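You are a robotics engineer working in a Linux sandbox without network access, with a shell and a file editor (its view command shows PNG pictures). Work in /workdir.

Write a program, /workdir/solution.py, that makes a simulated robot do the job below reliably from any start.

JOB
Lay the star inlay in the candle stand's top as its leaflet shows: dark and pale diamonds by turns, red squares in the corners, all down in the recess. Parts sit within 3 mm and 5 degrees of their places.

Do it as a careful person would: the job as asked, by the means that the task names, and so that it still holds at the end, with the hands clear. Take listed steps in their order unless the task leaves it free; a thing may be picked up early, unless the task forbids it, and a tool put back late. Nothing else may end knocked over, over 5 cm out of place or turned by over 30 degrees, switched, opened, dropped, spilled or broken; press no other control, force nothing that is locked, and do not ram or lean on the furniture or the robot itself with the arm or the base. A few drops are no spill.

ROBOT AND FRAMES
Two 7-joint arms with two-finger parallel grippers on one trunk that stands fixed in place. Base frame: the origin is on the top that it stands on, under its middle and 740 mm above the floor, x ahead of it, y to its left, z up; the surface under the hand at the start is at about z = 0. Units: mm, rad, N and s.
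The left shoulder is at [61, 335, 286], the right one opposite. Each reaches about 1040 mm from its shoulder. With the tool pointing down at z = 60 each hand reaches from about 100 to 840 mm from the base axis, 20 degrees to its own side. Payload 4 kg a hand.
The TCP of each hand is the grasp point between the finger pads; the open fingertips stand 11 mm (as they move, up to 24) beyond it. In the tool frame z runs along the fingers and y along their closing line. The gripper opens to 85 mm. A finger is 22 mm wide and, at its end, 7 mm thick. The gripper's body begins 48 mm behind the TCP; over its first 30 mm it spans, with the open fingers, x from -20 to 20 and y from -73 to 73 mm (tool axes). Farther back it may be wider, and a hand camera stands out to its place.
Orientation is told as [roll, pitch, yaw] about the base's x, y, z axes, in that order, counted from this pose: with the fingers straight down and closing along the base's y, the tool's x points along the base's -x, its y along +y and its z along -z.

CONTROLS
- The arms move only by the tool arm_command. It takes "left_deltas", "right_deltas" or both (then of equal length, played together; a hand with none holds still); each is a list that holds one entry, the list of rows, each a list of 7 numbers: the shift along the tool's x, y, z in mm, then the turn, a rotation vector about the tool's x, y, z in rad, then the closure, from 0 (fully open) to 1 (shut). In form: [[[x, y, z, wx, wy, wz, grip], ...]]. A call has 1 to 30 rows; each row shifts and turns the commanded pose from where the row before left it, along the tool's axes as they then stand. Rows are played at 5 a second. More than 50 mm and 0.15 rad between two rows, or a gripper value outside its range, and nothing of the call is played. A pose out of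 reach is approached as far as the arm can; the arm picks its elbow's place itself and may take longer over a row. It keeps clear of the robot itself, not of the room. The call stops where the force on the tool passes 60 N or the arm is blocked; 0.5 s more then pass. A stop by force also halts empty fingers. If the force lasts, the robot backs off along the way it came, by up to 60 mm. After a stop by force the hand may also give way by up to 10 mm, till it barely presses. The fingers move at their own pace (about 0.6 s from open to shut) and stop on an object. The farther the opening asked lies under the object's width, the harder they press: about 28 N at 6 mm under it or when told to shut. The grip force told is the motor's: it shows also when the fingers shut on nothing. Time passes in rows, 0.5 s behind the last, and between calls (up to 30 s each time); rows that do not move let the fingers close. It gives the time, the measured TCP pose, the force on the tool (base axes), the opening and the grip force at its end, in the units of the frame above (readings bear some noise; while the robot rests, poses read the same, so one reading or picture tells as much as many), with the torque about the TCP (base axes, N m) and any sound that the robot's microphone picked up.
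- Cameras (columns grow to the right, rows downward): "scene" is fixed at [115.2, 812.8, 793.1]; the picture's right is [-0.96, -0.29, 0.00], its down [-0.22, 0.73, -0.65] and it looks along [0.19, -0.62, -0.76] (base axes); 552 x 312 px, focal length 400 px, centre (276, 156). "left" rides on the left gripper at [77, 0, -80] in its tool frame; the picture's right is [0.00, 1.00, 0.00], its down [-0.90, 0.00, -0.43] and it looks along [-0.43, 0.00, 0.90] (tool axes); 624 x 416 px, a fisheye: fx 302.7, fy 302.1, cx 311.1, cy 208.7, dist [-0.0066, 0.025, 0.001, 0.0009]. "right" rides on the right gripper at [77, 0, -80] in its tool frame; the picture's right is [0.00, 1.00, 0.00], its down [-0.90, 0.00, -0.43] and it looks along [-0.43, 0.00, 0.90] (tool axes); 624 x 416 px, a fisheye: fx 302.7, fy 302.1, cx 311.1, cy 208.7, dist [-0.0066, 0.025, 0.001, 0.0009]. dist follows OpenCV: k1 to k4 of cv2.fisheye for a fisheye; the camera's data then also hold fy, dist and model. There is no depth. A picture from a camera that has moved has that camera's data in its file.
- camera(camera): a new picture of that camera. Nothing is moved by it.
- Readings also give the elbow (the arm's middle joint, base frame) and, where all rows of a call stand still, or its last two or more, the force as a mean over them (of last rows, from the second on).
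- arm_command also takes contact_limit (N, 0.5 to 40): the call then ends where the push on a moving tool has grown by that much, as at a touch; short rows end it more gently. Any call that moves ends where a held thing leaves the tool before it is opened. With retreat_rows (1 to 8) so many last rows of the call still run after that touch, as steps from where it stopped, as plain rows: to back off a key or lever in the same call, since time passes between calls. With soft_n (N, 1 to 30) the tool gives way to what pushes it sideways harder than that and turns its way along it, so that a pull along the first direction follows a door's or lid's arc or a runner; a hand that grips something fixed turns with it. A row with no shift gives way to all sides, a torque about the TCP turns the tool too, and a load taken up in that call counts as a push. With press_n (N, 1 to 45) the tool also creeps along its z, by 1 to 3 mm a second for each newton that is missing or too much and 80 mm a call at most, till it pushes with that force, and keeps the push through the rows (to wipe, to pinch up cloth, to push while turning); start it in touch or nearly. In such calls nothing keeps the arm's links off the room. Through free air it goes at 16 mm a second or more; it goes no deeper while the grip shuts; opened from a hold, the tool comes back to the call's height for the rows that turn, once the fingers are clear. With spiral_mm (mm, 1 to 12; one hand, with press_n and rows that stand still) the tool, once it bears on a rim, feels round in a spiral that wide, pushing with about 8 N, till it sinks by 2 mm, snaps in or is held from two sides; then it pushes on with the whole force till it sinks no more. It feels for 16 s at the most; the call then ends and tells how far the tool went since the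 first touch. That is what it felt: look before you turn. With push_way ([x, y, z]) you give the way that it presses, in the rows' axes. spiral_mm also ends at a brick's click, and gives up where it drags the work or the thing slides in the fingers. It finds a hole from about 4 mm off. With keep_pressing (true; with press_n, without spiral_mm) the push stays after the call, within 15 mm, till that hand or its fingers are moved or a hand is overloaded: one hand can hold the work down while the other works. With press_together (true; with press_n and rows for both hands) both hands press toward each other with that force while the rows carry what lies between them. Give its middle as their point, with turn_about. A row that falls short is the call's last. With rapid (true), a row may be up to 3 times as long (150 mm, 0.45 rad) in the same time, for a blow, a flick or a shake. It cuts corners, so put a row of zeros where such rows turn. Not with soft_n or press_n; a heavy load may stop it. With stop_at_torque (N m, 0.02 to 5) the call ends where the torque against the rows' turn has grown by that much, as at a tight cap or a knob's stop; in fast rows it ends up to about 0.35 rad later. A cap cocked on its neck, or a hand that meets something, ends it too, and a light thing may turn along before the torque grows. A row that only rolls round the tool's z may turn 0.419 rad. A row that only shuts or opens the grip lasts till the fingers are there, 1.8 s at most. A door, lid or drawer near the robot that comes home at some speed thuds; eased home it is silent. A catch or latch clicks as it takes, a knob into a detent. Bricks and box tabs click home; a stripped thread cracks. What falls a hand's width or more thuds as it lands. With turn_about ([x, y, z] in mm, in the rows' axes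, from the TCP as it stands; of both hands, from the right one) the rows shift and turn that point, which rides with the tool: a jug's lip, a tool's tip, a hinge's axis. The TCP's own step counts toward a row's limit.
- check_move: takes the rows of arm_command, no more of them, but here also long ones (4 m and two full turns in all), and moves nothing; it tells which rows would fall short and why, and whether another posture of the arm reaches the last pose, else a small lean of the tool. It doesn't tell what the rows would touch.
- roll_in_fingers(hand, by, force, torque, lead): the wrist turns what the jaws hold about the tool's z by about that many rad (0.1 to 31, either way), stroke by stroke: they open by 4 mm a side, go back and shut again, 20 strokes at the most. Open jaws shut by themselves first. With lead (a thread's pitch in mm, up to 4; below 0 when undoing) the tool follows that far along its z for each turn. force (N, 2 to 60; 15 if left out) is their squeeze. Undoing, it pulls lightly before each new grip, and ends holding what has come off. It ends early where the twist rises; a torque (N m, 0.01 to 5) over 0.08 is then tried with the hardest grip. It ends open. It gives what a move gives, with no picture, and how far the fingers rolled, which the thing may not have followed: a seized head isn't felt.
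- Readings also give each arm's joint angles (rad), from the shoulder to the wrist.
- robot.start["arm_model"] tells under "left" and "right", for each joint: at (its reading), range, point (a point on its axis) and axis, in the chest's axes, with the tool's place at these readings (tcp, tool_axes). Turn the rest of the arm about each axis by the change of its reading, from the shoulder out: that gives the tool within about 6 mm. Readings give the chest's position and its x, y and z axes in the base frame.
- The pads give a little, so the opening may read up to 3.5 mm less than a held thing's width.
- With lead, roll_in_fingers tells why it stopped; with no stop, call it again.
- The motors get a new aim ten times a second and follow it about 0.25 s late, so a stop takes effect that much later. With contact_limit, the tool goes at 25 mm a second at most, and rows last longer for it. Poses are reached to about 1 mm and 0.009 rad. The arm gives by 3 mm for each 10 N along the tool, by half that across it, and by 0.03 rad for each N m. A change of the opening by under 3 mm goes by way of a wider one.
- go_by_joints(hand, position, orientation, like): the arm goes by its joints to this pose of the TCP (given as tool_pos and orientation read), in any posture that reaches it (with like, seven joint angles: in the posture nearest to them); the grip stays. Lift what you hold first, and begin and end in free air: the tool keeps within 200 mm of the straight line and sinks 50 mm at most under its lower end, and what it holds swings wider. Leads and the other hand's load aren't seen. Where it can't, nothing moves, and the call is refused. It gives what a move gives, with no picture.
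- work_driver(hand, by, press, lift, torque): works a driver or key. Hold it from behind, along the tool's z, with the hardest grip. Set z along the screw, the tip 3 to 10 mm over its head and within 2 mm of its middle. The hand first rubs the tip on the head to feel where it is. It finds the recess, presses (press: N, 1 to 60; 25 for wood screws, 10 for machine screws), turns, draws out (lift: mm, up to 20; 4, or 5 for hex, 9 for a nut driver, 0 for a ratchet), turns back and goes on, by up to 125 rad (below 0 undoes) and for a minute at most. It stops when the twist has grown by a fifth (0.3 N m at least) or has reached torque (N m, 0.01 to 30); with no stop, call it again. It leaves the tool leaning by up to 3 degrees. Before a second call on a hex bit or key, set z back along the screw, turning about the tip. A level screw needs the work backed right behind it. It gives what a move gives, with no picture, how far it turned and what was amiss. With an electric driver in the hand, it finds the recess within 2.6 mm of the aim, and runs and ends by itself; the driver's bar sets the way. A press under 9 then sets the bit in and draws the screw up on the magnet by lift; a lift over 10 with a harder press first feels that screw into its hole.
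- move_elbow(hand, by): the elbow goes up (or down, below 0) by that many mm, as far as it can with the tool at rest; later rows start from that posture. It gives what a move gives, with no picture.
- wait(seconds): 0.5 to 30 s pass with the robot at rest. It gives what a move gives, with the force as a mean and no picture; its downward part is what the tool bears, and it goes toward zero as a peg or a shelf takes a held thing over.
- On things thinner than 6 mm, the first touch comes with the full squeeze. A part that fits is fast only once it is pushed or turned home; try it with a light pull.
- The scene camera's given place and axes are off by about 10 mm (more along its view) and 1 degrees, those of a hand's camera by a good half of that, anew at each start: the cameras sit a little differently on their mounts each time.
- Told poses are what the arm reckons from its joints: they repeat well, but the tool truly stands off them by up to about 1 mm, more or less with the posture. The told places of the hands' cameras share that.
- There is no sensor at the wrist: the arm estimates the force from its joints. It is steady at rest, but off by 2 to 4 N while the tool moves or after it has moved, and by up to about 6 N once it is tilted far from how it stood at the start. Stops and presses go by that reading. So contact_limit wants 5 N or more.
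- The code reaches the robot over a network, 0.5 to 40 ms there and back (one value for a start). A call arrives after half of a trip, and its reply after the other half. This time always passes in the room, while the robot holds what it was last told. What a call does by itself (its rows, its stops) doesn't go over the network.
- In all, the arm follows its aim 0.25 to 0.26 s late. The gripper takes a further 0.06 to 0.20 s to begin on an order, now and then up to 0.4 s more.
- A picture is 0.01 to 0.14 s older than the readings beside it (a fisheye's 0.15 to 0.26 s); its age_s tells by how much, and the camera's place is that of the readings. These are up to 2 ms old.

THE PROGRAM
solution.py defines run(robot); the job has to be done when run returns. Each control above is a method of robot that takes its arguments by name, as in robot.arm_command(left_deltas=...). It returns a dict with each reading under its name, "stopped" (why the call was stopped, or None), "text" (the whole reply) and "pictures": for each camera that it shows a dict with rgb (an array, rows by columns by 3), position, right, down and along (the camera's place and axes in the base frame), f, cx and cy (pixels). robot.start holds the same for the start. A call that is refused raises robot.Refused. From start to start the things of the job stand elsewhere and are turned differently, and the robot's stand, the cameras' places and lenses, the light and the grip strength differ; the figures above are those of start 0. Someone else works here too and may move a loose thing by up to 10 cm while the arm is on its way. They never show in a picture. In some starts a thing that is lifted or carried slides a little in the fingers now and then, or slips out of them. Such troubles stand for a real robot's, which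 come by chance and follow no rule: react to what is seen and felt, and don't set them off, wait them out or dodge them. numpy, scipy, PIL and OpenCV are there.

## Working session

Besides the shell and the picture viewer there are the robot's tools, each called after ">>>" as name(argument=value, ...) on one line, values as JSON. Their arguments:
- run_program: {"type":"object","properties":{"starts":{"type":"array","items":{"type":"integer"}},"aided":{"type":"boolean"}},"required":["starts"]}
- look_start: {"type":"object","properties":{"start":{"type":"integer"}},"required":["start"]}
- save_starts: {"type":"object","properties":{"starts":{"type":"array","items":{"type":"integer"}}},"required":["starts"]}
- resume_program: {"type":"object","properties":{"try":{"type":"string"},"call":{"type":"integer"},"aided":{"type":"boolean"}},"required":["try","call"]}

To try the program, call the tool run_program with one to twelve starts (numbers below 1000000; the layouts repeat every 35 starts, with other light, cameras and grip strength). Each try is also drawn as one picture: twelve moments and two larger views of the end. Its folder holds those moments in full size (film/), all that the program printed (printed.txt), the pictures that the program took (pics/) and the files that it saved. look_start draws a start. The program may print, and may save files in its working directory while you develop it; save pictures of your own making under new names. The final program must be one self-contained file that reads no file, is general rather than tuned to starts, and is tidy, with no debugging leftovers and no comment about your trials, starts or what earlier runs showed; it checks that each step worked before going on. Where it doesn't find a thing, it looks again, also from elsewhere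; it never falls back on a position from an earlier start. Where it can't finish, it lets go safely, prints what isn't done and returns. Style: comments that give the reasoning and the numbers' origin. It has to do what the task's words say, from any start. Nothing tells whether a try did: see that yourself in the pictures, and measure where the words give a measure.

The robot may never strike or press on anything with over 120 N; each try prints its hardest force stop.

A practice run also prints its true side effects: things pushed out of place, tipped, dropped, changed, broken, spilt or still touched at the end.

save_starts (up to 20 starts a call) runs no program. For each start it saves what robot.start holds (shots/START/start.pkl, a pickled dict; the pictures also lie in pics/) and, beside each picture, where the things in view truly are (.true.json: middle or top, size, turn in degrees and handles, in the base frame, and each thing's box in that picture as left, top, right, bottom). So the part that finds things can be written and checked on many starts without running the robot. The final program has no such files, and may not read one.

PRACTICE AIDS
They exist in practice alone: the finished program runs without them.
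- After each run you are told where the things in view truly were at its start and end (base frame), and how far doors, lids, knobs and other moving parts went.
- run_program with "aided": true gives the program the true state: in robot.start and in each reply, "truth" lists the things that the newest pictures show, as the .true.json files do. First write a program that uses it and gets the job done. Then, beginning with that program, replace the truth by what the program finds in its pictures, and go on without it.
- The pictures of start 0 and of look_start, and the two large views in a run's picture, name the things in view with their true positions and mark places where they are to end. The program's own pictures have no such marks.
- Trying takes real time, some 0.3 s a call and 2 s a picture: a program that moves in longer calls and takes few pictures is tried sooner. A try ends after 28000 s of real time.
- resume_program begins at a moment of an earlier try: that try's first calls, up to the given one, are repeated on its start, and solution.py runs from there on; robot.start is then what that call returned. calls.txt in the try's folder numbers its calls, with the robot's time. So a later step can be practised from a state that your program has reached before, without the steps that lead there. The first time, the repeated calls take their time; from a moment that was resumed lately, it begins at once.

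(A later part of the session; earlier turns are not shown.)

```bash
cd /workdir && sed -n 195,295p dev/src/b_vision.py; cat dev/src/e_room.py dev/src/f_grips.py
```

```text
    depth = ((view.project(carry(T, lower)) - view.project(carry(T, upper))) * across).sum(1)
    wide = np.abs(depth) > 3
    edges = Edges(kind, np.vstack([upper, lower]), np.vstack([normals, normals]))
    edges = edges.where(np.r_[~facing | wide & inner, facing & wide & (not sunk)])
    return edges.where(view.sees(carry(T, edges.points), others))


def top_edges(view, T, others):
    """The visible edges of the top's face: the recess's rim and the outer outline."""
    inner, outer = outline_points(RECESS, 5, 0.14), TOP.outline(9, 0.08)
    # Where an outer side is in view, it is the same wood and shows no clear edge.
    away = ((carry(inverse(T), view.camera[:3, 3]) - outer[0]) * outer[1]).sum(1) < 0
    edges = Edges("rim", np.vstack([inner[0], outer[0][away]]),
                  np.vstack([-inner[1], outer[1][away]]))
    return edges.where(view.sees(carry(T, edges.points), others))


def edge_pixels(view, edges, T):
    """The edge points in the picture, and the unit normals of their edges there."""
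    at = view.project(carry(T, edges.points))
    along = unit(view.project(carry(T, edges.points + np.cross(UP, edges.normals))) - at)
    across = np.c_[along[:, 1], -along[:, 0]]
    outward = view.project(carry(T, edges.points + edges.normals)) - at
    return at, across * np.sign((across * outward).sum(1))[:, None]


PROFILE_STEP = 0.5                          # px between the samples across an edge


def edge_strengths(view, edges, at, across, reach):
    """For offsets across each edge: the colour gradient, where the body's colour lies
    just inside it. Seven samples along the edge average the grain away."""
    pad = 8
    count = int(reach / PROFILE_STEP) + pad
    offsets = PROFILE_STEP * np.arange(-count, count + 1)
    along = np.c_[-across[:, 1], across[:, 0]]
    pixels = (at[:, None, None] + across[:, None, None] * offsets[:, None, None]
              + along[:, None, None] * np.linspace(-3, 3, 7)[:, None])
    profile = view.sample(view.rgb, pixels).mean(2)
    slope = length(ndimage.gaussian_filter1d(profile, 1.5, axis=1, order=1)) / PROFILE_STEP
    tone = tone_of(profile) - view.bench_tone
    inside = likeness(tone, edges.surface)
    lower = edges.points[:, 2] < -THICKNESS / 2
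    if lower.any():
        inside[lower] = likeness(tone[lower], edges.surface, SIDE_TONES)
    inside = np.maximum(np.roll(inside, 3, 1), np.roll(inside, 5, 1))
    return offsets[pad:-pad], slope[:, pad:-pad], inside[:, pad:-pad]


def find_edges(view, edges, T, reach):
    """The nearest clear edge to each predicted one, to a fraction of a pixel, and its weight."""
    at, across = edge_pixels(view, edges, T)
    offsets, slope, inside = edge_strengths(view, edges, at, across, reach + PROFILE_STEP)
    left, middle, right = slope[:, :-2], slope[:, 1:-1], slope[:, 2:]
    clear = inside[:, 1:-1] * middle / (middle + 8) * ((middle >= left) & (middle > right))
    best = (clear * np.exp(-(offsets[1:-1] / reach) ** 2)).argmax(1)
    pick = np.arange(len(at)), best
    bend = np.minimum(left[pick] - 2 * middle[pick] + right[pick], -1e-6)
    offset = offsets[best + 1] + PROFILE_STEP * np.clip((left[pick] - right[pick]) / (2 * bend), -1, 1)
    return at + across * offset[:, None], across, np.where(clear[pick] > 0.15, clear[pick], 0)


def edge_jacobian(view, edges, T):
    """How far each edge moves across itself (px) for a unit nudge of the body."""
    at, across = edge_pixels(view, edges, T)
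    sizes = np.array([0.1, 0.1, 0.1, 1e-3, 1e-3, 1e-3])
    moved = [view.project(carry(nudged(T, step), edges.points)) for step in np.diag(sizes)]
    return ((np.array(moved) - at) * across).sum(-1).T / sizes


def search_pose(sights, T, spans):
    """The best of a grid of nudges within the spans, so that the fit starts on the right edges.
    Sights are pairs of a picture and the body's edges in it."""
    jacobians = [edge_jacobian(*sight, T) for sight in sights]
    spans = np.array(spans, float)
    counts = np.minimum(np.ceil(np.abs(np.vstack(jacobians)).max(0) * spans / 1.2), 12).astype(int)
    steps = np.stack(np.meshgrid(*[np.linspace(-s, s, 2 * n + 1) for s, n in zip(spans, counts)]),
                     -1).reshape(-1, 6)
    scores = []
    for sight, J in zip(sights, jacobians):
        moves = J @ steps.T
        offsets, slope, inside = edge_strengths(*sight, *edge_pixels(*sight, T), np.abs(moves).max() + 1)
        strength = ndimage.gaussian_filter1d(inside * slope ** 2 / (slope ** 2 + 15 ** 2), 1.5, axis=1)
        scores.append(np.take_along_axis(strength, np.int32(np.round((moves - offsets[0]) / PROFILE_STEP)), 1))
    score = np.vstack(scores).mean(0) - 0.01 * ((steps / np.maximum(spans, 1e-9)) ** 2).sum(1)
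    return nudged(T, steps[score.argmax()])


def flat_spans(shift, swing):
    return shift, shift, 0, 0, 0, swing


EDGE_NOISE = 0.8            # px; generous, as the errors along one edge are not independent


class Fit:
    """A fitted pose, its standard deviations and the share of its edges that agree."""

    def __init__(self, T, spread=np.full(6, np.inf), support=0.0, count=0):
        self.T, self.spread, self.support, self.count = T, spread, support, count



# --------------------------------------------------------------------------------------
# Keeping clear of the room
# --------------------------------------------------------------------------------------

TALLEST = 330.0             # the leaflets stand 265 high, the furniture beside the bench 320
FARTHEST = 740.0            # the bench ends 680 to 730 ahead, and a wall stands behind it
OVER_WORK = 50.0            # clears a part that lies on laid ones (45), yet a fall is short


def rod(start, end, radius):
    """Balls that fill a rod."""
    middles = np.linspace(start, end, int(length(np.subtract(end, start)) / (0.6 * radius)) + 2)
    return np.c_[middles, np.full(len(middles), radius)]


def gaps(middles, radii, balls):
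    """The least gap between each stack of balls and a set of standing ones."""
    squares = ((middles ** 2).sum(-1)[..., None] - 2 * middles @ balls[:, :3].T
               + (balls[:, :3] ** 2).sum(1))
    return ((np.sqrt(np.abs(squares)) - balls[:, 3]).min(-1) - radii).min(-1)


class Room:
    """A floor plan with the height up to which something may stand in each cell. A line of
    sight that ends on the bare bench or on the work passes through free air, and all the
    rest counts as taken; so the leaflet and the furniture need not be recognised."""

    CELL = 5.0
    CORNER = np.array([-300.0, -1100.0])
    LEVELS = (0.0, 20.0, 45.0, 80.0, 130.0, 200.0)

    def __init__(self, hands):
        self.hands = hands
        self.xy = self.CORNER + self.CELL * np.moveaxis(np.mgrid[:250, :450], 0, -1)
        # The robot's middle post, with its foot and its plate.
        self.post = np.vstack([rod((0, 0, 0), (0, 0, 70), 57), rod((-85, 0, 92), (62, 0, 92), 42),
                               rod((0, 0, 110), (-90, 0, 400), 28)])
        self.forget()

    def forget(self):
        self.height = np.full(self.xy.shape[:2], TALLEST)
        self.layers = None

    def at_level(self, z):
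        return np.dstack([self.xy, np.full(self.xy.shape[:2], z)])

    def carve(self, view, top, parts):
        """Takes in a picture. Gives the cells that lie in its frame, seen steeply enough to
        tell a part, and those that it shows to be bare or work."""
        bare = likeness(view.tone, "bench") > 0.5
        if top is not None:
            round_top = view.covered([(block(260, 260, 1), raised(top, -RIM_HEIGHT))])
            bare |= (likeness(view.tone, "pad") > 0.5) & round_top
            bare |= view.covered([(TOP, top)] + parts)
        hand = view.covered(view.hand)
        # Closing bridges the blurred rims of parts and the bench's scratches; opening then
        # drops chance specks of the bench's colour on other things.
        bare = cv2.morphologyEx(np.uint8(bare & ~hand), cv2.MORPH_CLOSE, np.ones((7, 7)))
        bare = np.float32(cv2.morphologyEx(bare, cv2.MORPH_OPEN, np.ones((7, 7))))
        eye = view.camera[:3, 3]
        away = length(self.xy - eye[:2])
        for level in self.LEVELS[::-1]:
            pixels = view.project(self.at_level(level))
            framed = view.in_frame(pixels) & (away < 1.8 * (eye[2] - level))
            free = framed & (view.sample(bare, pixels) > 0.9)
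            self.height[free & (self.height > level)] = level
        self.layers = None
        return framed & (view.sample(np.float32(hand), pixels) == 0) & (away < 0.9 * eye[2]), free

    def clearance(self, points):
        """How far points lie from all that may stand on the bench; below zero inside it."""
        if self.layers is None:
            self.layers = []
            for level, upto in zip(self.LEVELS, self.LEVELS[1:] + (TALLEST,)):
                taken = cv2.morphologyEx(np.uint8(self.height > level), cv2.MORPH_OPEN, np.ones((3, 3)))
                outside, inside = (cv2.distanceTransform(m, cv2.DIST_L2, 5) for m in (1 - taken, taken))
                self.layers.append((upto, self.CELL * np.clip(outside - inside, -100, 100)))
        cells = np.round((points[..., :2] - self.CORNER) / self.CELL).astype(int)
        i, j = np.moveaxis(np.clip(cells, 0, np.array(self.height.shape) - 1), -1, 0)
        least = np.inf
        for upto, distances in self.layers:
            beside, above = distances[i, j], points[..., 2] - upto
            least = np.minimum(least, np.hypot(np.maximum(beside, 0), np.maximum(above, 0))
                               + np.minimum(np.maximum(beside, above), 0))
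        return least

    def risk(self, hand, q, opening):
        """What postures cost for their nearness to things. The wall and the robot's own parts
        are known, so touching them is ruled out. Unseen room may well be empty; it is only dear."""
        middles, radii = hand.chain.balls(q, opening)
        own = len(hand_balls(opening))
        standing = [self.post]
        for each in self.hands:
            shoulder = each.chain.shoulder
            column = np.vstack([rod(shoulder * (1, 1, 0), shoulder, 47), np.r_[shoulder, 62]])
            if each is hand:
                gap = gaps(middles[:, :own], radii[:own], column)
                continue
            theirs, their_radii = each.chain.balls(each.joints[None], FULL_OPENING)
            standing += [column, np.c_[theirs[0], their_radii]]
        gap = np.minimum(gap, gaps(middles, radii, np.vstack(standing)))
        upper_arm = length(middles[:, :own, None] - middles[:, None, -3:]) - radii[-1]
        gap = np.minimum(gap, (upper_arm.min(2) - radii[:own]).min(1))
        gap = np.minimum(gap, FARTHEST + 20 - (middles[..., 0] + radii).max(1))
        # The robot's columns and post are in the plan too, but less exactly.
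        free = self.clearance(middles) - radii
        for foot in [np.zeros(2)] + [each.chain.shoulder[:2] for each in self.hands]:
            free[length(middles[..., :2] - foot) < 85 + radii] = np.inf
        return (np.where(gap < 4, np.inf, (np.maximum(0, 30 - gap) / 18) ** 2)
                + (np.maximum(0, 12 - free.min(1)) / 14) ** 2)

    def postures(self, hand, targets, opening):
        """For each tool pose its best posture, with that one's cost and swivel."""
        swivels = np.radians([0, 12, -12, 25, -25, 40, -40, 60, -60])
        q, cost = hand.chain.solve(np.repeat(targets, len(swivels), 0), np.tile(swivels, len(targets)))
        fine = np.isfinite(cost)
        if fine.any():
            cost[fine] += self.risk(hand, q[fine], opening)
        choice = cost.reshape(len(targets), -1).argmin(1)
        best = choice + len(swivels) * np.arange(len(targets))
        return q[best], cost[best], swivels[choice]

    def legs(self, hand, starts, goals, opening, lowest):
        """The worst risk on each straight joint move, and its cost all told."""
        shares = np.linspace(0, 1, 20)[:, None]
        q = (starts[:, None] + shares * (goals - starts)[:, None]).reshape(-1, 7)
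        tool = hand.chain.tool_pose(q)
        tips = (tool[:, :3, 3] + 24 * tool[:, :3, 2]).reshape(-1, len(shares), 3)
        risk = np.minimum(self.risk(hand, q, opening), 1000).reshape(-1, len(shares))
        risk += (np.maximum(0, lowest - tips[..., 2]) / 3) ** 2
        travel = length(np.diff(tips, axis=1)).sum(1)
        return risk.max(1), (risk.max(1) + risk.mean(1) * travel / 150 + travel / 300
                             + np.abs(goals - starts).max(1) / 3)

    def way(self, hand, start, goal, opening, lowest, depth=2):
        """The postures to go through to the goal, with the fingertips above lowest: straight,
        or by the cheapest of a grid of detours."""
        ends = np.array([start, goal])
        worst, cost = self.legs(hand, ends[:1], ends[1:], opening, lowest)
        unavoidable = self.legs(hand, ends, ends, opening, lowest)[0].max()
        if worst[0] < unavoidable + 0.5:
            return [goal]
        if depth:
            along = hand.chain.tool_pose(start + np.array([[0.05], [0.5], [0.95]]) * (goal - start))
            offsets = itertools.product((0, -100, 100), (0, -100, 100), (0, 25, 110, 300))
            vias = np.concatenate([pose(offset) @ along for offset in offsets])
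            q, own, _ = self.postures(hand, vias, opening)
            q, own = q[np.isfinite(own)], own[np.isfinite(own)]
            if len(q):
                total = 0.2 * own + sum(self.legs(hand, *np.broadcast_arrays(*pair), opening, lowest)[1]
                                        for pair in ((start, q), (q, goal)))
                if total.min() < cost[0]:
                    via = q[total.argmin()]
                    return (self.way(hand, start, via, opening, lowest, depth - 1)
                            + self.way(hand, via, goal, opening, lowest, depth - 1))
        if worst[0] > unavoidable + 12:
            raise NoWay(f"the {hand.side} arm has no free way")
        return [goal]


# --------------------------------------------------------------------------------------
# Gripping a part by two opposite sides
# --------------------------------------------------------------------------------------

APPROACH_PLAY = 11.0        # the fingers come down this much wider than the part
RELEASE_PLAY = 6.0          # and let go by this much; a change under 3 would swing wider
# A laid part stands 8 over the rim, which the fingertips must clear. A pale diamond has
# neighbours on both pairs of sides, so it falls the last bit: as far as it is gripped deep.
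LAYING_DEPTH = {"red": 7.0, "dark": 7.0, "pale": 5.5}
MOVING_DEPTH = 9.5
SHALLOW_DEPTH = 5.0


def finger_points(opening):
    """Points (tool frame) on the ends of both fingers: 22 x 7 pads, then their holders."""
    tip, half = fingertip(opening), opening / 2
    points = [(x, half + y, tip - z) for x in np.linspace(-11, 11, 9) for y in (0, 7) for z in (0, 5)]
    points += [(x, half + y, tip - z) for x in (-11, 11) for y in (0, 3.5, 7) for z in (0, 10, 15, 21)]
    points += [(x, half + 15, tip - z) for x in (-12, 0, 12) for z in (12, 22)]
    return np.vstack([points, np.array(points) * (1, -1, 1)])


def in_poses(poses, points):
    """The points as carried by each of a stack of poses."""
    return np.einsum("nab,kb->nka", poses[:, :3, :3], points) + poses[:, None, :3, 3]


def gap_to_work(points, top, bodies):
    """How far points are from the bench, the top and these parts, at the least."""
    local = carry(inverse(top), points)
    rim = np.maximum(np.maximum(TOP.outside(local), inside_recess(local)), local[..., 2])
    floor = np.maximum(TOP.outside(local), local[..., 2] + RECESS_DEPTH)
    gap = np.minimum(np.minimum(rim, floor), points[..., 2])
    middle = points.reshape(-1, 3).mean(0)
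    reach = length(points - middle).max() + 60
    for shape, T in bodies:
        if length(T[:3, 3] - middle) < reach:
            local = carry(inverse(T), points)
            beyond = np.abs(local[..., 2] + THICKNESS / 2) - THICKNESS / 2
            gap = np.minimum(gap, np.maximum(shape.outside(local), beyond))
    return gap


def pad_area(kind, grips):
    """How many square mm of the pads face each other across the part, for tool poses in its frame."""
    x, z = np.mgrid[-10.5:11, 0.5:20].reshape(2, -1)
    held = True
    for side in (-1, 1):
        pad = np.c_[x, np.full(len(x), side * (WIDTH[kind] / 2 - 0.5)), fingertip(WIDTH[kind]) - z]
        points = in_poses(grips, pad)
        held &= (SHAPE[kind].outside(points) < 0) & (np.abs(points[..., 2] + THICKNESS / 2) < THICKNESS / 2)
    return held.sum(1)


def hand_gap(tools, openings, top, bodies):
    """The hand's least gap to the work at these tool poses, over these openings."""
    fingers = np.vstack([finger_points(opening) for opening in openings])
    balls = hand_balls(max(openings))
    balls = balls[balls[:, 2] < -50]
    return np.minimum(gap_to_work(in_poses(tools, fingers), top, bodies).min(1),
                      (gap_to_work(in_poses(tools, balls[:, :3]), top, bodies) - balls[:, 3]).min(1) - 4)


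def leaning_grip(closing, width, depth, tilt, shift):
    """The tool's pose in a part's frame. The tool may lean about its closing line, which
    keeps the pads flat on the sides and brings places near the arm's foot into reach, and
    it may sit off the middle. depth is that of the fingertips' lower corners."""
    y = np.r_[closing, 0]
    upright = np.c_[np.cross(y, -UP), y, -UP]
    axes = upright @ turn((0, tilt, 0))
    tip = shift * upright[:, 0] - (depth - 11 * abs(np.sin(tilt))) * UP
    return pose(tip - fingertip(width) * axes[:, 2], axes)


def lean_cost(tilt):
    """A lean that lowers the camera gives it a flatter view, so it costs more."""
    return (5 if tilt < 0 else 2.5) * abs(tilt)


class Grips:
    """Ways to grip one kind of part: tool poses in its frame, and their costs."""

    def __init__(self, poses, costs, width, opening):
        self.poses, self.costs = np.array(poses), np.array(costs)
        self.width, self.opening = width, opening


def side_grips(kind, depth, tilts, shifts):
    ways = list(itertools.product(SHAPE[kind].normals, np.radians(tilts), shifts))
    poses = np.array([leaning_grip(n, WIDTH[kind], depth, tilt, shift) for n, tilt, shift in ways])
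    area = pad_area(kind, poses)
    costs = [lean_cost(tilt) + (shift / 14) ** 2 for _, tilt, shift in ways] + 3 * np.maximum(0, 1 - area / 70)
    return Grips(poses[area >= 25], costs[area >= 25], WIDTH[kind], WIDTH[kind] + APPROACH_PLAY)


def laying_grips(kind):
    """Grips to lay a part with. The shifts keep a dark diamond's inner finger off the square."""
    return side_grips(kind, LAYING_DEPTH[kind], (0, -10, 10, -18, 18, -26, 26, 34),
                      (0, 4, -4, 7.5, -7.5, 11, -11))


def moving_grips(kind):
    """Grips that only have to move a part out of an awkward place: deeper and leaning more,
    askew (the part turns as the fingers shut), shallow and narrow for one that lies among
    others in the recess and, for a diamond, from tip to tip."""
    tilts = (0, -15, 15, -28, 28, -38, 40, 52)
    straight = side_grips(kind, MOVING_DEPTH, tilts, (0, 6, -6))
    skews = (-0.2, 0.2, -0.39, 0.39)
    askew = Grips(np.concatenate([flat_pose(0, 0, 0, skew) @ straight.poses for skew in skews]),
                  np.concatenate([straight.costs + 1 + 3 * abs(skew) for skew in skews]),
                  straight.width, straight.opening + 12)
    shallow = side_grips(kind, SHALLOW_DEPTH, (0, -10, 10, -20, 20, 30), (0, 4, -4, 8, -8, 12, -12, 17, -17))
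    kinds = [straight, askew, Grips(shallow.poses, shallow.costs + 1, shallow.width, shallow.width + RELEASE_PLAY)]
    if SHAPE[kind] is DIAMOND:
        ways = list(itertools.product(((1, 0), (-1, 0)), np.radians(tilts)))
        kinds.append(Grips([leaning_grip(n, 2 * TIP, MOVING_DEPTH, tilt, 7 * np.sin(tilt)) for n, tilt in ways],
                           [3 + lean_cost(tilt) for _, tilt in ways], 2 * TIP, FULL_OPENING))
    return kinds


def face_grips(kind):
    """Grips by the two faces, for a part that stands on edge. Its pose is known only to a few mm,
    so the fingers open wide; they reach 14 down from its upper side."""
    poses, costs = [], []
    for normal, closing, tilt in itertools.product(SHAPE[kind].normals, (UP, -UP), np.radians((0, -20, 20, 38))):
        up = np.r_[normal, 0]
        axes = np.c_[np.cross(closing, -up), closing, -up] @ turn((0, tilt, 0))
        tip = (WIDTH[kind] / 2 - 14) * up - THICKNESS / 2 * UP
        poses.append(pose(tip - fingertip(THICKNESS) * axes[:, 2], axes))
        costs.append(lean_cost(tilt))
    return [Grips(poses, costs, THICKNESS, THICKNESS + play) for play in (30, 14)]


def touches():
    """Tool poses that set the shut fingertips' lowest edge on a point of a part's face, and their
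    costs. A diamond has the most room for them along its length."""
    ways = list(itertools.product(np.arange(0, 6.2, np.pi / 4), np.radians((0, -15, 15, 30))))
    return Grips([leaning_grip((np.sin(yaw), np.cos(yaw)), 0, 0, tilt, 11 * np.sign(tilt)) for yaw, tilt in ways],
                 [lean_cost(tilt) + abs(np.sin(yaw)) / 2 for yaw, tilt in ways], 0.0, 0.0)


def backed_off(tools, by):
    """Tool poses raised by so much, along the tool's own line."""
    tools = np.array(tools)
    tools[..., :3, 3] += by * tools[..., :3, 2] / tools[..., 2:3, 2]
    return tools
```

```bash
cd /workdir && cat dev/src/g_work.py
```

```text
# --------------------------------------------------------------------------------------
# What is known of the top and the parts
# --------------------------------------------------------------------------------------

def slot_poses(angle, radius, yaw):
    return [flat_pose(0, 0, 0, angle + k * np.pi / 2) @ flat_pose(radius, 0, LAID, yaw) for k in range(4)]


# The leaflet's steps in their order, as places in the top's frame. Seen from above, the dark
# diamonds point 22.5 degrees counter-clockwise from the top's axes, the pale ones 67.5.
SLOTS = ([("red", T) for T in slot_poses(np.pi / 4, GRID * (1 + np.sqrt(0.5)), np.pi / 4)]
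         + [("dark", T) for T in slot_poses(EIGHTH, GRID * np.cos(EIGHTH), 0)]
         + [("pale", T) for T in slot_poses(3 * EIGHTH, GRID * np.cos(EIGHTH), 0)])

# The job allows 3 mm and 5 degrees; what is left is for the error in seeing.
IN_PLACE = 2.4
IN_LINE = np.radians(3.5)
# A part that is caught on the rim has a corner 5 too high; pictures tell that to 2 mm.
RAISED = 3.0


def alike(T, kind):
    """The poses in which a part looks the same as at T."""
    return [T @ flat_pose(0, 0, 0, yaw) for yaw in np.arange(0, 6.2, SHAPE[kind].period)]


def nearest_alike(T, kind, to):
    return max(alike(T, kind), key=lambda each: each[:3, 0] @ to[:3, 0])


def off_slot(slot, T):
    """How far a part at T (the top's frame) lies beside this slot, is turned in it, and has its
    highest corner over a laid part's face."""
    kind, place = SLOTS[slot]
    miss = step_between(place, nearest_alike(T, kind, place))
    return np.array([length(miss[:2]), abs(miss[5]), carry(T, SHAPE[kind].vertices())[:, 2].max() - LAID])


def sits_in(slot, T):
    return (off_slot(slot, T) < (IN_PLACE, IN_LINE, RAISED)).all()


def levelled(T, z):
    return flat_pose(*T[:2, 3], z, yaw_of(T))


def apart(A, B):
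    return length((A - B)[:2, 3])


class Part:
    """A loose part. doubt is that of its place. A rough pose comes from patches of colour, not
    from edges. looks counts the close looks that it has been given."""

    def __init__(self, kind, T, doubt=np.inf, rough=False):
        self.kind, self.T, self.doubt, self.rough, self.looks = kind, T, doubt, rough, 0


class Work:
    """The top's pose, the loose parts (base frame) and the laid ones (the top's frame)."""

    def __init__(self):
        self.top, self.loose, self.laid = None, [], {}
        self.felt = set()           # the slots whose parts were felt to be down
        self.bar = 0.72             # the share of edges and colour that makes a sighting a part

    def bodies(self, but=None):
        return ([(SHAPE[part.kind], part.T) for part in self.loose if part is not but]
                + [(SHAPE[SLOTS[slot][0]], self.top @ T) for slot, T in self.laid.items() if slot != but])

    def missing(self, kinds=SHAPE):
        known = [part.kind for part in self.loose] + [SLOTS[slot][0] for slot in self.laid]
        return [kind for kind in kinds if known.count(kind) < 4]

    def kin(self, kind, but=None):
        """The bodies of the known parts of a kind."""
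        return ([(SHAPE[kind], part.T) for part in self.loose if part.kind == kind and part is not but]
                + [(SHAPE[kind], self.top @ T) for slot, T in self.laid.items() if SLOTS[slot][0] == kind])

    def on_top(self, T, margin=0.0):
        return TOP.outside(carry(inverse(self.top), T[:3, 3])) < margin

    def ground(self, xy):
        """The height of the bench or of the top at these places."""
        return RIM_HEIGHT * (TOP.outside((xy - self.top[:2, 3]) @ self.top[:2, :2]) < 0)

    def slot_under(self, part):
        """The open slot that a loose part has all but reached, if any."""
        T = inverse(self.top) @ part.T
        return next((slot for slot, (kind, _) in enumerate(SLOTS) if kind == part.kind and slot not in self.laid
                     and (off_slot(slot, T) < (8, 0.2, THICKNESS + 4)).all()), None)

    def find_top(self, view):
        """Looks for the top anywhere in the picture. True if it is found."""
        score, T = spot_top(view)
        if score < 0.12:
            return False
        # The star looks the same after a quarter turn, but the laid parts keep their numbers.
        if self.top is not None:
            T = nearest_alike(T, "red", self.top)
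        before, self.top = self.top, T
        for _ in range(2):
            fit = fit_top(view, self.top, (20, 20, 8, 0.02, 0.02, 0.1), self.bodies(),
                          [flat_spans(12, 0.12), flat_spans(3, 0.03)])
            self.top = fit.T
        if not fit.good(0.5, 4.0) or fit.count < 30:
            self.top = before
            return False
        return True

    def track_top(self, view):
        """Measures the top anew near where it was. True if it is seen there."""
        for searches in ([flat_spans(2, 0.01)], [flat_spans(12, 0.1), flat_spans(3, 0.02)]):
            fit = fit_top(view, levelled(self.top, RIM_HEIGHT), (5, 5, 1.0, 0.003, 0.003, 0.05), self.bodies(), searches)
            if fit.good(0.6) and fit.count >= 24:
                self.top = fit.T
                return True
        return False

    def track_laid(self, view):
        """Measures the laid parts anew, as each newcomer may nudge its neighbours. Only their
        free edges count: along a neighbour, the shadow in the joint would pass for dark wood."""
        def free_edges(view, T):
            edges = part_edges(view, SLOTS[slot][0], T, others, sunk=True)
            beside = carry(T, edges.points + 2.5 * edges.normals)
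            for shape, other in others:
                free = shape.outside(carry(inverse(other), beside)) > 0
                edges, beside = edges.where(free), beside[free]
            return edges

        for slot, T in self.laid.items():
            others = self.bodies(but=slot)
            fit = fit_pose([view], free_edges, self.top @ T, (0.4, 0.4, 0.02, 1e-3, 1e-3, 0.012))
            if fit.good(0.6):
                self.laid[slot] = inverse(self.top) @ fit.T

    def fit_laid(self, views, slot, T):
        """Fits a part as lying down in its slot, near T (the top's frame)."""
        return fit_part(views, SLOTS[slot][0], self.top @ levelled(T, LAID), (1, 1, 0.02, 1e-3, 1e-3, 0.03),
                        self.bodies(but=slot), [flat_spans(1.5, 0.04)], sunk=True)

    def confirm_laid(self, view, slot):
        """Whether a part that was just laid shows where it was put. One picture can't tell its
        height, but one that isn't down seems to lie off its place."""
        expected = self.top @ self.laid[slot]
        colour = face_likeness([view], SLOTS[slot][0], expected, self.bodies(but=slot))
        fit = self.fit_laid([view], slot, self.laid[slot])
        T = inverse(self.top) @ fit.T
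        if (colour or 0) > 0.6 and fit.good(0.4) and apart(fit.T, expected) < 1.6 and sits_in(slot, T):
            self.laid[slot] = T
            return True
        return False

    def check_slot(self, views, slot):
        """Books a slot as filled or as open, by pictures from several sides. False if a part
        that was laid there still shows, but doesn't seem to sit."""
        kind, known = SLOTS[slot][0], slot in self.laid
        T, others = self.laid.get(slot, SLOTS[slot][1]), self.bodies(but=slot)
        colour = face_likeness(views, kind, self.top @ T, others)
        # An empty slot has its neighbours' edges round it, so only a missing part is sought there.
        if colour is None or not (known or self.missing([kind])) or (colour > 0.6 and slot in self.felt):
            return True
        self.laid.pop(slot, None)
        self.felt.discard(slot)
        if colour > 0.6:
            flat = self.fit_laid(views, slot, T)
            free = fit_part(views, kind, flat.T, (3, 3, 3, 0.1, 0.1, 0.03), others, sunk=True)
            T = inverse(self.top) @ flat.T
            if (flat.good(0.45 if known else 0.6) and sits_in(slot, T)
                    and off_slot(slot, inverse(self.top) @ free.T)[2] < RAISED):
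                self.laid[slot] = T
        return slot in self.laid or not known or colour <= 0.6

    def measure(self, view, part, bar):
        """Fits a loose part in one picture, at about the height and lean that it is known to have.
        None if fewer of its edges than the bar show there, or its colour fits no better; the
        leaflet's corners and the like have a pale part's edges, but their colour runs on."""
        sunk = self.on_top(part.T)
        others = self.bodies(but=part) + [(TOP, raised(self.top, -RECESS_DEPTH))] * (not sunk)
        fit = fit_part([view], part.kind, part.T, (8, 8, 0.1 if sunk else 1.0, 0.004, 0.004, 0.2), others,
                       [flat_spans(5, 0.15), flat_spans(2, 0.04)], sunk)
        if not fit.good(bar, 3.0):
            return None
        match = None if sunk else patch_match(view, view.unhidden(self.kin(part.kind, part)), part.kind, fit.T)
        return fit if match is None or match > bar else None

    def notice(self, view):
        """Brings the list of parts that lie flat on the bench up to date with a picture."""
        for part in list(self.loose):
            # A part is gone from where its own colour would have to show, but the bench does.
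            face = carry(part.T, 0.35 * SHAPE[part.kind].vertices()[:4])
            if apart(part.T, view.camera) < view.camera[2, 3] and view.sees(face).all():
                tone = view.sample(view.tone, view.project(face))
                if (likeness(tone, "bench") + likeness(tone, "pad")).min() > 0.5:
                    self.loose.remove(part)
        for kind, guess in spot_parts(view, self.top):
            known = next((part for part in self.loose if part.kind == kind and apart(part.T, guess) < 24), None)
            if self.on_top(guess) or (known and (known.rough or tilt_of(known.T) > 0.05)):
                continue
            self.loose = [each for each in self.loose if each is not known]
            fit = self.measure(view, Part(kind, levelled(guess, THICKNESS)), self.bar)
            if fit is not None:
                known = known or Part(kind, fit.T)
                if fit.spread[:2].max() < known.doubt or apart(fit.T, known.T) > 8:
                    known.T, known.doubt = nearest_alike(fit.T, kind, known.T), fit.spread[:2].max()
            if known is not None:
                self.loose.append(known)

    def fit_fallen(self, views, kind, guess, eye):
        """Fits a part that was spotted from the eye and may have fallen in any way: into the
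        recess, on the rim, on other parts, aslant on any of these or against the top's side."""
        levels = [RIM_HEIGHT + z for z in (LAID, THICKNESS, LAID + THICKNESS) if self.on_top(guess, 20)]
        levels += [z for z in (THICKNESS, 2 * THICKNESS) if not self.on_top(guess, -20)]
        searches = [flat_spans(6, 0.15), (0, 0, 4, 0.4, 0.25, 0), flat_spans(2, 0.05), (0, 0, 2, 0.15, 0.1, 0)]
        fits = []
        for z in levels + [1.5 * THICKNESS]:
            T = levelled(guess, z)
            T[:3, 3] = eye + (guess[:3, 3] - eye) * (eye[2] - z) / (eye[2] - guess[2, 3])
            fits.append(fit_part(views, kind, T, (8, 8, 6, 0.4, 0.4, 0.2), (), searches, sunk=True))
        fit = max(fits, key=lambda fit: fit.count * fit.support)
        for z in levels:
            if np.abs(carry(fit.T, SHAPE[kind].vertices()[:4])[:, 2] - z).max() < 1.8:
                return fit_part(views, kind, levelled(fit.T, z), (2, 2, 0.02, 1e-3, 1e-3, 0.05), sunk=True)
        return fit

    def find_fallen(self, views, place, radius):
        """Finds missing parts near a place, however they lie, in pictures from several sides."""
        def near(T):
            return length(T[:2, 3] - place[:2]) < radius

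        self.loose = [part for part in self.loose if not near(part.T) or tilt_of(part.T) < 0.05]
        for view in views:
            self.notice(view)
        # From one side a part that stands on edge can look like one that lies flat.
        for part in [part for part in self.loose if near(part.T) and not self.on_top(part.T)]:
            sights = [(view, view.unhidden(self.kin(part.kind, part))) for view in views]
            if -1 < mean_match(sights, part.kind, part.T) < 0.7:
                self.loose.remove(part)
        for kind in self.missing():
            known, fits = self.kin(kind), []
            for view in views:
                for guess in [T for each, T in spot_parts(view, self.top, 0.4) if each == kind and near(T)]:
                    if not any(apart(T, guess) < 12 for T in [T for _, T in known] + [fit.T for fit in fits]):
                        fit = self.fit_fallen(views, kind, guess, view.camera[:3, 3])
                        if fit.good(0.55, 2.0) and all(length((T - fit.T)[:3, 3]) > 8 for _, T in known):
                            fits.append(fit)
            fit = max(fits, key=lambda fit: fit.support, default=None)
            if fit is None or fit.support < 0.8:
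                match, T = fit_standing(views, kind, place, radius, self.ground, known)
                sights = [(view, view.unhidden(known)) for view in views]
                if match > 0.65 and (fit is None or match > mean_match(sights, kind, fit.T) + 0.05):
                    self.loose.append(Part(kind, T, rough=True))
                    continue
            if fit is not None:
                self.loose.append(Part(kind, fit.T, 0.0))

    def review(self, views):
        """Tells from pictures taken from several sides which slots are filled, and where parts
        lie loose on the top or against it."""
        self.loose = [part for part in self.loose if not self.on_top(part.T)]
        before = dict(self.laid)
        for slot in range(len(SLOTS)):
            self.check_slot(views, slot)
        self.find_fallen(views, self.top[:3, 3], 175)
        # A laid part may have been taken for gone because a fallen one hides it. One that shows
        # in its slot but fits nowhere counts as loose, and is left to the fingertips to judge.
        for slot, T in before.items():
            kind = SLOTS[slot][0]
            if slot not in self.laid and not any(apart(own, self.top @ T) < 20 for _, own in self.kin(kind)):
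                self.laid[slot] = T
                if not self.check_slot(views, slot):
                    self.loose.append(Part(kind, self.top @ T, 0.0))

    def seat(self, slot):
        """Where in its slot a part is to go (the top's frame). The cells leave 0.6 mm between
        parts, less than the arm can be sure of. So squares go right into their corners and
        dark diamonds a little outward, which about doubles the play round the pale ones;
        those go into the middle of the gap that is seen between their neighbours."""
        kind, place = SLOTS[slot]
        outward, wanted = {"red": (0.8, 0.2), "dark": (1.3, 0.35), "pale": (0.0, 1.6)}[kind]
        place = pose(outward * unit(place[:3, 3] * (1, 1, 0))) @ place
        outline = SHAPE[kind].outline(2, 0.15)[0]

        def misses(step):
            points = carry(place @ flat_pose(*step[:2], 0, step[2] / 30), outline)
            # A pale diamond falls past the wall unguided, so it keeps a bit farther from that.
            gap = inside_recess(points) - 0.25 * (kind == "pale")
            for other, T in self.laid.items():
                gap = np.minimum(gap, SHAPE[SLOTS[other][0]].outside(carry(inverse(T), points)))
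            return np.r_[np.maximum(0, wanted - gap), 0.2 * step]

        step = optimize.least_squares(misses, np.zeros(3)).x
        return place @ flat_pose(*step[:2], 0, step[2] / 30)
```

```bash
cd /workdir && sed -n 1,360p dev/src/h_job.py
```

```text
# --------------------------------------------------------------------------------------
# The job
# --------------------------------------------------------------------------------------

HIGH = TALLEST + 60         # a TCP height that clears everything, seen or not
HOVER = 55.0                # from a grip on the bench up to where the load clears the work
PLUMB = 0.44                # the lean of the tool at which its camera looks straight down
DETOUR = 6.0                # what it costs to put a part down elsewhere and grip it anew
HOPELESS = 60.0             # a plan that costs more than this is not tried
PRESS = 10.0                # N on a part's face; enough to drag it, and far from marking wood
MOST_STEPS = 120             # twelve parts need thirteen steps if all goes well
MOST_TROUBLES = 25


def tool_axes(yaw, tilt=0.0):
    return turn(yaw * UP) @ TOOL_DOWN @ turn((0, tilt, 0))


def bearing(hand, point):
    return np.arctan2(*(point[:2] - hand.chain.shoulder[:2])[::-1])


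class Plan:
    """Which part to grip how, with the posture over it; slot is None if it is only moved."""

    def __init__(self, cost, part, grips, number, posture, slot=None):
        self.cost, self.part, self.grips, self.posture, self.slot = cost, part, grips, posture, slot
        self.grip = grips.poses[number]


class Job:
    def __init__(self, robot):
        self.robot = robot
        self.hands = [Hand(robot, side) for side in ("left", "right")]
        self.room, self.work = Room(self.hands), Work()
        self.hand = self.hands[0]
        self.laying = {kind: laying_grips(kind) for kind in SHAPE}
        self.moving = {kind: moving_grips(kind) + face_grips(kind) for kind in SHAPE}
        self.held = None                    # the part in the fingers; its T is in the tool's frame
        self.gripped, self.hold = 0.0, None     # the opening at which they met it, and its Hold
        self.across = []                    # where between the pads the squares' middles sat
        self.mishaps, self.examined = [], 0     # places where a part was missed or lost
        self.unsearched = np.ones(self.room.height.shape)
        self.chance = np.random.default_rng(0)

    # ---- Getting about ----

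    def rise(self):
        """Straight up, if the hand is down among the work."""
        hand = self.hand
        tips = hand.aim[2, 3] + 24 * hand.aim[2, 2]
        if tips < OVER_WORK:
            above = raised(hand.aim, 12)
            hand.glide(above, backed_off(above, OVER_WORK - tips), pace=12)

    def travel(self, hand, posture):
        """Takes a hand to a posture, by a way on which it and its load clear the work and the room."""
        self.rise()
        load = 0 if self.held is None else carry(self.held.T, SHAPE[self.held.kind].vertices())[:, 2].max()
        hand.follow(self.room.way(hand, hand.joints, posture, hand.opening, OVER_WORK + np.clip(load - 24, 0, 15)))

    def reach_any(self, hand, targets, costs=0.0, limit=8.0):
        """Goes to the handiest of these tool poses. False if none is safe."""
        q, cost, _ = self.room.postures(hand, targets, hand.opening)
        total = np.where(cost < limit, cost + costs + np.abs(q - hand.joints).max(1) / 3, np.inf)
        for best in np.argsort(total)[:3]:
            if np.isfinite(total[best]):
                try:
                    self.travel(hand, q[best])
                    return True
                except NoWay:
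                    continue
        return False

    # ---- Looking round ----

    def rough_top(self):
        """Roughly where the top is, from the first pictures; straight ahead if they don't show it."""
        pictures = self.robot.start["pictures"]
        views = [View(pictures[hand.side], hand.lens, hand.opening) for hand in self.hands]
        views.append(View(pictures["scene"], Lens(pictures["scene"], np.eye(4))))
        score, T = max((spot_top(view) for view in views), key=lambda spotted: spotted[0])
        return T[:3, 3] if score > 0.12 else np.array([320.0, 0, RIM_HEIGHT])

    def choose_hand(self, place):
        """One hand reaches all that lies round the top: the nearer. The other makes room."""
        for hand in self.hands:
            hand.glide(raised(hand.aim, max(HIGH - hand.aim[2, 3], 0)), pace=40)
        self.hand, idle = sorted(self.hands, key=lambda hand: length(hand.chain.shoulder - place))
        outward = np.radians(50) * np.sign(idle.chain.shoulder[1])
        aside = idle.chain.shoulder * (1, 1, 0) + turn(outward * UP) @ (260, 0, HIGH + 20)
        yaws = np.arange(0, 6.2, np.pi / 6)
        self.reach_any(idle, np.array([pose(aside, tool_axes(yaw)) for yaw in yaws]))

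    def look(self):
        """A picture from the working hand, in which its load counts as a part of the hand."""
        view = self.hand.look()
        if self.held is not None:
            view.hand.append((SHAPE[self.held.kind], view.tool @ self.held.T))
        return view

    def look_at(self, point, distances, yaws, tilts):
        """A picture of a point, from as early a choice of distance, yaw and tilt as is handy;
        None if there is no safe pose for it. The point falls a little above the picture's
        middle, since the fingers fill its lower part."""
        mount, targets, costs = self.hand.lens.mount, [], []
        for (i, distance), yaw, (k, tilt) in itertools.product(enumerate(distances), yaws, enumerate(tilts)):
            axes = tool_axes(yaw, tilt)
            targets.append(pose(point - axes @ carry(mount, distance * np.array([0, -0.1, 1])), axes))
            costs.append(0.7 * i + 0.5 * k)
        if self.reach_any(self.hand, np.array(targets), np.array(costs), limit=2.5):
            return self.look()
        return None

    def take_in(self, view):
        """Enters a picture in the floor plan. What was in its frame but didn't show as bare
        may hide a part, so it stays worth a look from elsewhere."""
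        framed, bare = self.room.carve(view, self.work.top, self.work.bodies())
        self.unsearched[framed] *= np.where(bare, 0.05, 0.2)[framed]

    def roam(self, middle, spread, count):
        """Gives pictures from above, each of the place near the middle that is least searched."""
        near = np.exp(-(length(self.room.xy - middle[:2]) / spread) ** 2 / 2)
        near *= (self.room.xy[..., 0] > -100) & (self.room.xy[..., 0] < FARTHEST - 60)      # on the bench
        for _ in range(count):
            worth = cv2.GaussianBlur(near * self.unsearched, (0, 0), 90 / Room.CELL)
            point = np.r_[self.room.xy[np.unravel_index(worth.argmax(), worth.shape)], 0]
            yaws = self.chance.uniform(0, 1) + np.arange(0, 6.2, np.pi / 4)
            view = self.look_at(point, (330, 420, 520), yaws, (PLUMB, 0.0, -0.3))
            if view is None:
                self.unsearched[length(self.room.xy - point[:2]) < 130] *= 0.1
                continue
            yield view
            self.take_in(view)

    def find_top(self, near):
        """Looks from above till the top is seen; gives the pictures taken."""
        views = []
        for view in self.roam(near, 250, 10):
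            views.append(view)
            if self.work.find_top(view):
                return views
        raise Trouble("the candle stand's top is not to be found")

    def yaws_round(self, point, degrees):
        """Yaws for the hand over a point, about the middle of the wrist's range, from the nearer end on."""
        middle = bearing(self.hand, point) + np.pi
        return middle + np.radians(degrees) * (1 if wrap(yaw_of(self.hand.aim) - np.pi - middle) < 0 else -1)

    def calibrate_camera(self):
        """The camera sits some 5 mm off its told place, far more than the job allows. The top's
        edges, seen with the hand turned five ways, put that right. Gives the pictures taken."""
        hand, work = self.hand, self.work
        views, tops = [], []
        for number, yaw in enumerate(self.yaws_round(work.top[:3, 3], (-120, -60, 0, 60, 120))):
            distances = (165, 210, 270, 350, 460)[number % 2:]
            view = self.look_at(work.top[:3, 3], distances, yaw + np.array([0, 0.25, -0.25]),
                                (0.0, PLUMB)[::-1 if number % 2 else 1])
            if view is None:
                continue
            if not work.find_top(view):
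                raise Trouble("the top is no longer where it was")
            views.append(view)
            tops.append(work.top)
            self.room.carve(view, work.top, [])
        if len(views) < 3:
            raise Trouble("there is too little room to look at the top")
        top, disagreement = calibrate(hand.lens, views, tops)
        if disagreement > 1.5:
            hand.lens.correct(np.zeros(10))
            raise Trouble("the pictures of the top disagree")
        work.top, hand.calibrated = top, True
        return views

    def survey(self):
        """Finds the top, calibrates the camera on it and finds the parts round it."""
        work = self.work
        views = self.find_top(self.rough_top() if work.top is None else work.top[:3, 3])
        views += self.calibrate_camera()
        self.room.forget()
        self.unsearched[:] = 1
        for view in views:
            work.notice(view)
            self.take_in(view)
        self.seek(SHAPE, work.top[:3, 3], 300, 8)

    def seek(self, kinds, middle, spread, count):
        """Looks round till all parts of these kinds are accounted for."""
        if self.work.missing(kinds):
            for view in self.roam(middle, spread, count):
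                self.work.notice(view)
                if not self.work.missing(kinds):
                    self.take_in(view)
                    break

    def look_round(self, point, nearest):
        """Pictures of a point from three sides, which also tell how high things lie there."""
        self.rise()
        self.hand.open_to(FULL_OPENING)
        views = [self.look_at(point, nearest * np.array([1, 1.25, 1.65, 2.3]), yaw + np.array([0, 0.25, -0.25]),
                              (-0.1, 0.1, PLUMB))
                 for yaw in self.yaws_round(point, (-100, 0, 100) + self.chance.uniform(-12, 12, 3))]
        return [view for view in views if view is not None]

    def inspect(self):
        """Finds out what lies in and on the top."""
        work = self.work
        views, tops = self.look_round(work.top[:3, 3], 200), []
        if len(views) < 2:
            raise Trouble("there is too little room to look at the top")
        for view in views:
            if not work.track_top(view):
                self.find_top(work.top[:3, 3])
                raise Trouble("the top is no longer where it was")
            tops.append(work.top)
        # The top itself is the best measure of where each picture was taken from.
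        for view, top in zip(views, tops):
            view.shift(work.top @ inverse(top))
        work.review(views)
        for view in views:
            self.take_in(view)

    def examine(self, place):
        """Finds out what lies round a place of the bench where a part was lost."""
        views = self.look_round(np.r_[place[:2], 0], 240)
        if len(views) > 1:
            self.work.find_fallen(views, place, 130)
        for view in views:
            self.take_in(view)

    # ---- Choosing ----

    def misses(self, part):
        return sum(length(place[:2] - part.T[:2, 3]) < 20 for place in self.mishaps)

    def pick_costs(self, part, grips):
        """For each grip, the posture over the part and what gripping it so costs."""
        work, tools = self.work, part.T @ grips.poses
        gap = np.minimum(hand_gap(tools, (grips.width, grips.opening), work.top, work.bodies(but=part)),
                         hand_gap(tools, (grips.opening,), work.top, [(SHAPE[part.kind], part.T)]) + 2)
        q, cost = np.zeros((len(tools), 7)), np.full(len(tools), np.inf)
        clear = (gap > 0.8) & (tools[:, 2, 2] < -0.5)
        if clear.any():
            q[clear], cost[clear] = self.descent_costs(tools[clear], HOVER, grips.opening)
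        # A part that has been missed more than once gets a chance of another grip.
        shuffle = max(0, self.misses(part) - 1) * self.chance.uniform(0, 2, len(tools))
        return q, cost + grips.costs + np.maximum(0, 3 - gap) / 2 + shuffle

    def descent_costs(self, tools, height, opening):
        """The postures at this height over the tool poses, and the costs of going down from there."""
        low, cost, swivels = self.room.postures(self.hand, tools, opening)
        q, above = self.hand.chain.solve(backed_off(tools, height), swivels)
        fine = np.isfinite(cost + above) & (np.abs(q - low).max(1) < 0.8)
        if fine.any():
            above[fine] += self.room.risk(self.hand, q[fine], opening)
        return q, np.where(fine, np.maximum(cost, above), np.inf)

    def place_costs(self, slot, grips):
        """For each grip, the best of the part's like poses in a slot (the top's frame), the
        posture over that, and its cost."""
        work, kind = self.work, SLOTS[slot][0]
        seats = np.array(alike(work.seat(slot), kind))
        tools = (work.top @ seats[:, None] @ grips).reshape(-1, 4, 4)
        lifted = raised(tools, LAYING_DEPTH[kind] + 1.3 if kind == "pale" else 1.0)
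        gap = hand_gap(lifted, (WIDTH[kind], WIDTH[kind] + RELEASE_PLAY), work.top, work.bodies())
        q, cost = np.zeros((len(tools), 7)), np.full(len(tools), np.inf)
        clear = gap > 0.5
        if clear.any():
            q[clear], cost[clear] = self.descent_costs(tools[clear], 40, WIDTH[kind] + RELEASE_PLAY)
        return seats, q.reshape(len(seats), -1, 7), (cost + np.maximum(0, 2 - gap)).reshape(len(seats), -1)

    def plan_laying(self, parts, slots):
        plans = []
        grips = self.laying[parts[0].kind]
        places = [(slot, *self.place_costs(slot, grips.poses)[1:]) for slot in slots]
        for part in parts:
            q, cost = self.pick_costs(part, grips)
            cost = cost + np.abs(q - self.hand.joints).max(1) / 3
            for slot, place_q, place_cost in places:
                total = (cost + place_cost + np.abs(place_q - q).max(2) / 3).min(0)
                plans.append(Plan(total.min(), part, grips, total.argmin(), q[total.argmin()], slot))
        return plans

    def plan_moving(self, parts):
        plans = []
        for part in parts:
            for grips in self.moving[part.kind]:
                q, cost = self.pick_costs(part, grips)
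                cost = cost + np.abs(q - self.hand.joints).max(1) / 3
                plans.append(Plan(cost.min() + DETOUR, part, grips, cost.argmin(), q[cost.argmin()]))
        return plans

    def plan(self, parts):
        """The cheapest next move with one of these parts."""
        kind = self.next_kind()
        slots = [slot for slot in range(len(SLOTS)) if SLOTS[slot][0] == kind and slot not in self.work.laid]
        fitting = [part for part in parts if part.kind == kind and tilt_of(part.T) < 0.02]
        plans = self.plan_laying(fitting, slots) if fitting else []
        if not plans or min(plan.cost for plan in plans) > DETOUR + 2:
            plans += self.plan_moving(parts)
        return min(plans, key=lambda plan: plan.cost + self.misses(plan.part))

    # ---- Handling ----

    def measure_anew(self, view, part):
        """The part may have been moved meanwhile, and from close by it is seen far better."""
        work = self.work
        fit = work.measure(view, part, 0.6)
        if fit is None:
            work.loose.remove(part)
            work.notice(view)
            raise Trouble(f"a {NAME[part.kind]} is no longer where it was")
        part.T, part.doubt = nearest_alike(fit.T, part.kind, part.T), 0.0
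        work.notice(view)
        self.take_in(view)

    def approach(self, plan):
        """Brings the open hand over a part; gives the plan that holds for it as seen from there."""
        hand, work, part = self.hand, self.work, plan.part
        # A costly grip may bring the arm near something. Looks from a safe distance come first
        # then; they bear out the part, and show how much room there is round it.
        while plan.cost - DETOUR * (plan.slot is None) > 4 and part.looks < 2 and not work.on_top(part.T):
            part.looks += 1
            yaws = self.chance.uniform(0, 6.2) + np.array([0, 0.5, -0.5, 1, -1, 1.6, -1.6])
            view = self.look_at(part.T[:3, 3], (200, 260, 330, 460), yaws, (PLUMB, 0.2))
            if view is not None and not part.rough:
                self.measure_anew(view, part)
                plan = self.plan([part])
        for _ in range(4):
            if plan.cost > HOPELESS:
                raise Trouble(f"the hand can't get at a {NAME[part.kind]}")
            self.rise()
            hand.open_to(plan.grips.opening)
            self.travel(hand, plan.posture)
            if part.rough:
                return plan
            before = part.T
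            self.measure_anew(hand.look(), part)
            miss = step_between(before, part.T)
            gap = hand_gap((part.T @ plan.grip)[None], (plan.grips.width, plan.grips.opening),
                           work.top, work.bodies(but=part))[0]
            if length(miss[:3]) < 12 and length(miss[3:]) < 0.2 and gap > 0.5:
                return plan
            plan = self.plan([part])
        raise Trouble(f"a {NAME[part.kind]} can't be measured")

    def grip(self, plan):
        """Goes down on the part and takes it."""
        hand, part = self.hand, plan.part
        tool, part.doubt = part.T @ plan.grip, np.inf
        above = raised(tool, 15)
        if not (hand.glide(backed_off(above, 12)) and hand.glide(above, tool, pace=3, feel=True)):
            raise Trouble(f"the fingers met something on their way to a {NAME[part.kind]}")
        hand.open_to(plan.grips.width - 10)
        # The pads give by up to 3.5; a diamond taken by its tips turns a little instead.
        if not -5 < hand.opening - plan.grips.width < 3:
            hand.open_to(plan.grips.opening)
            raise Trouble(f"the fingers missed a {NAME[part.kind]}")
```

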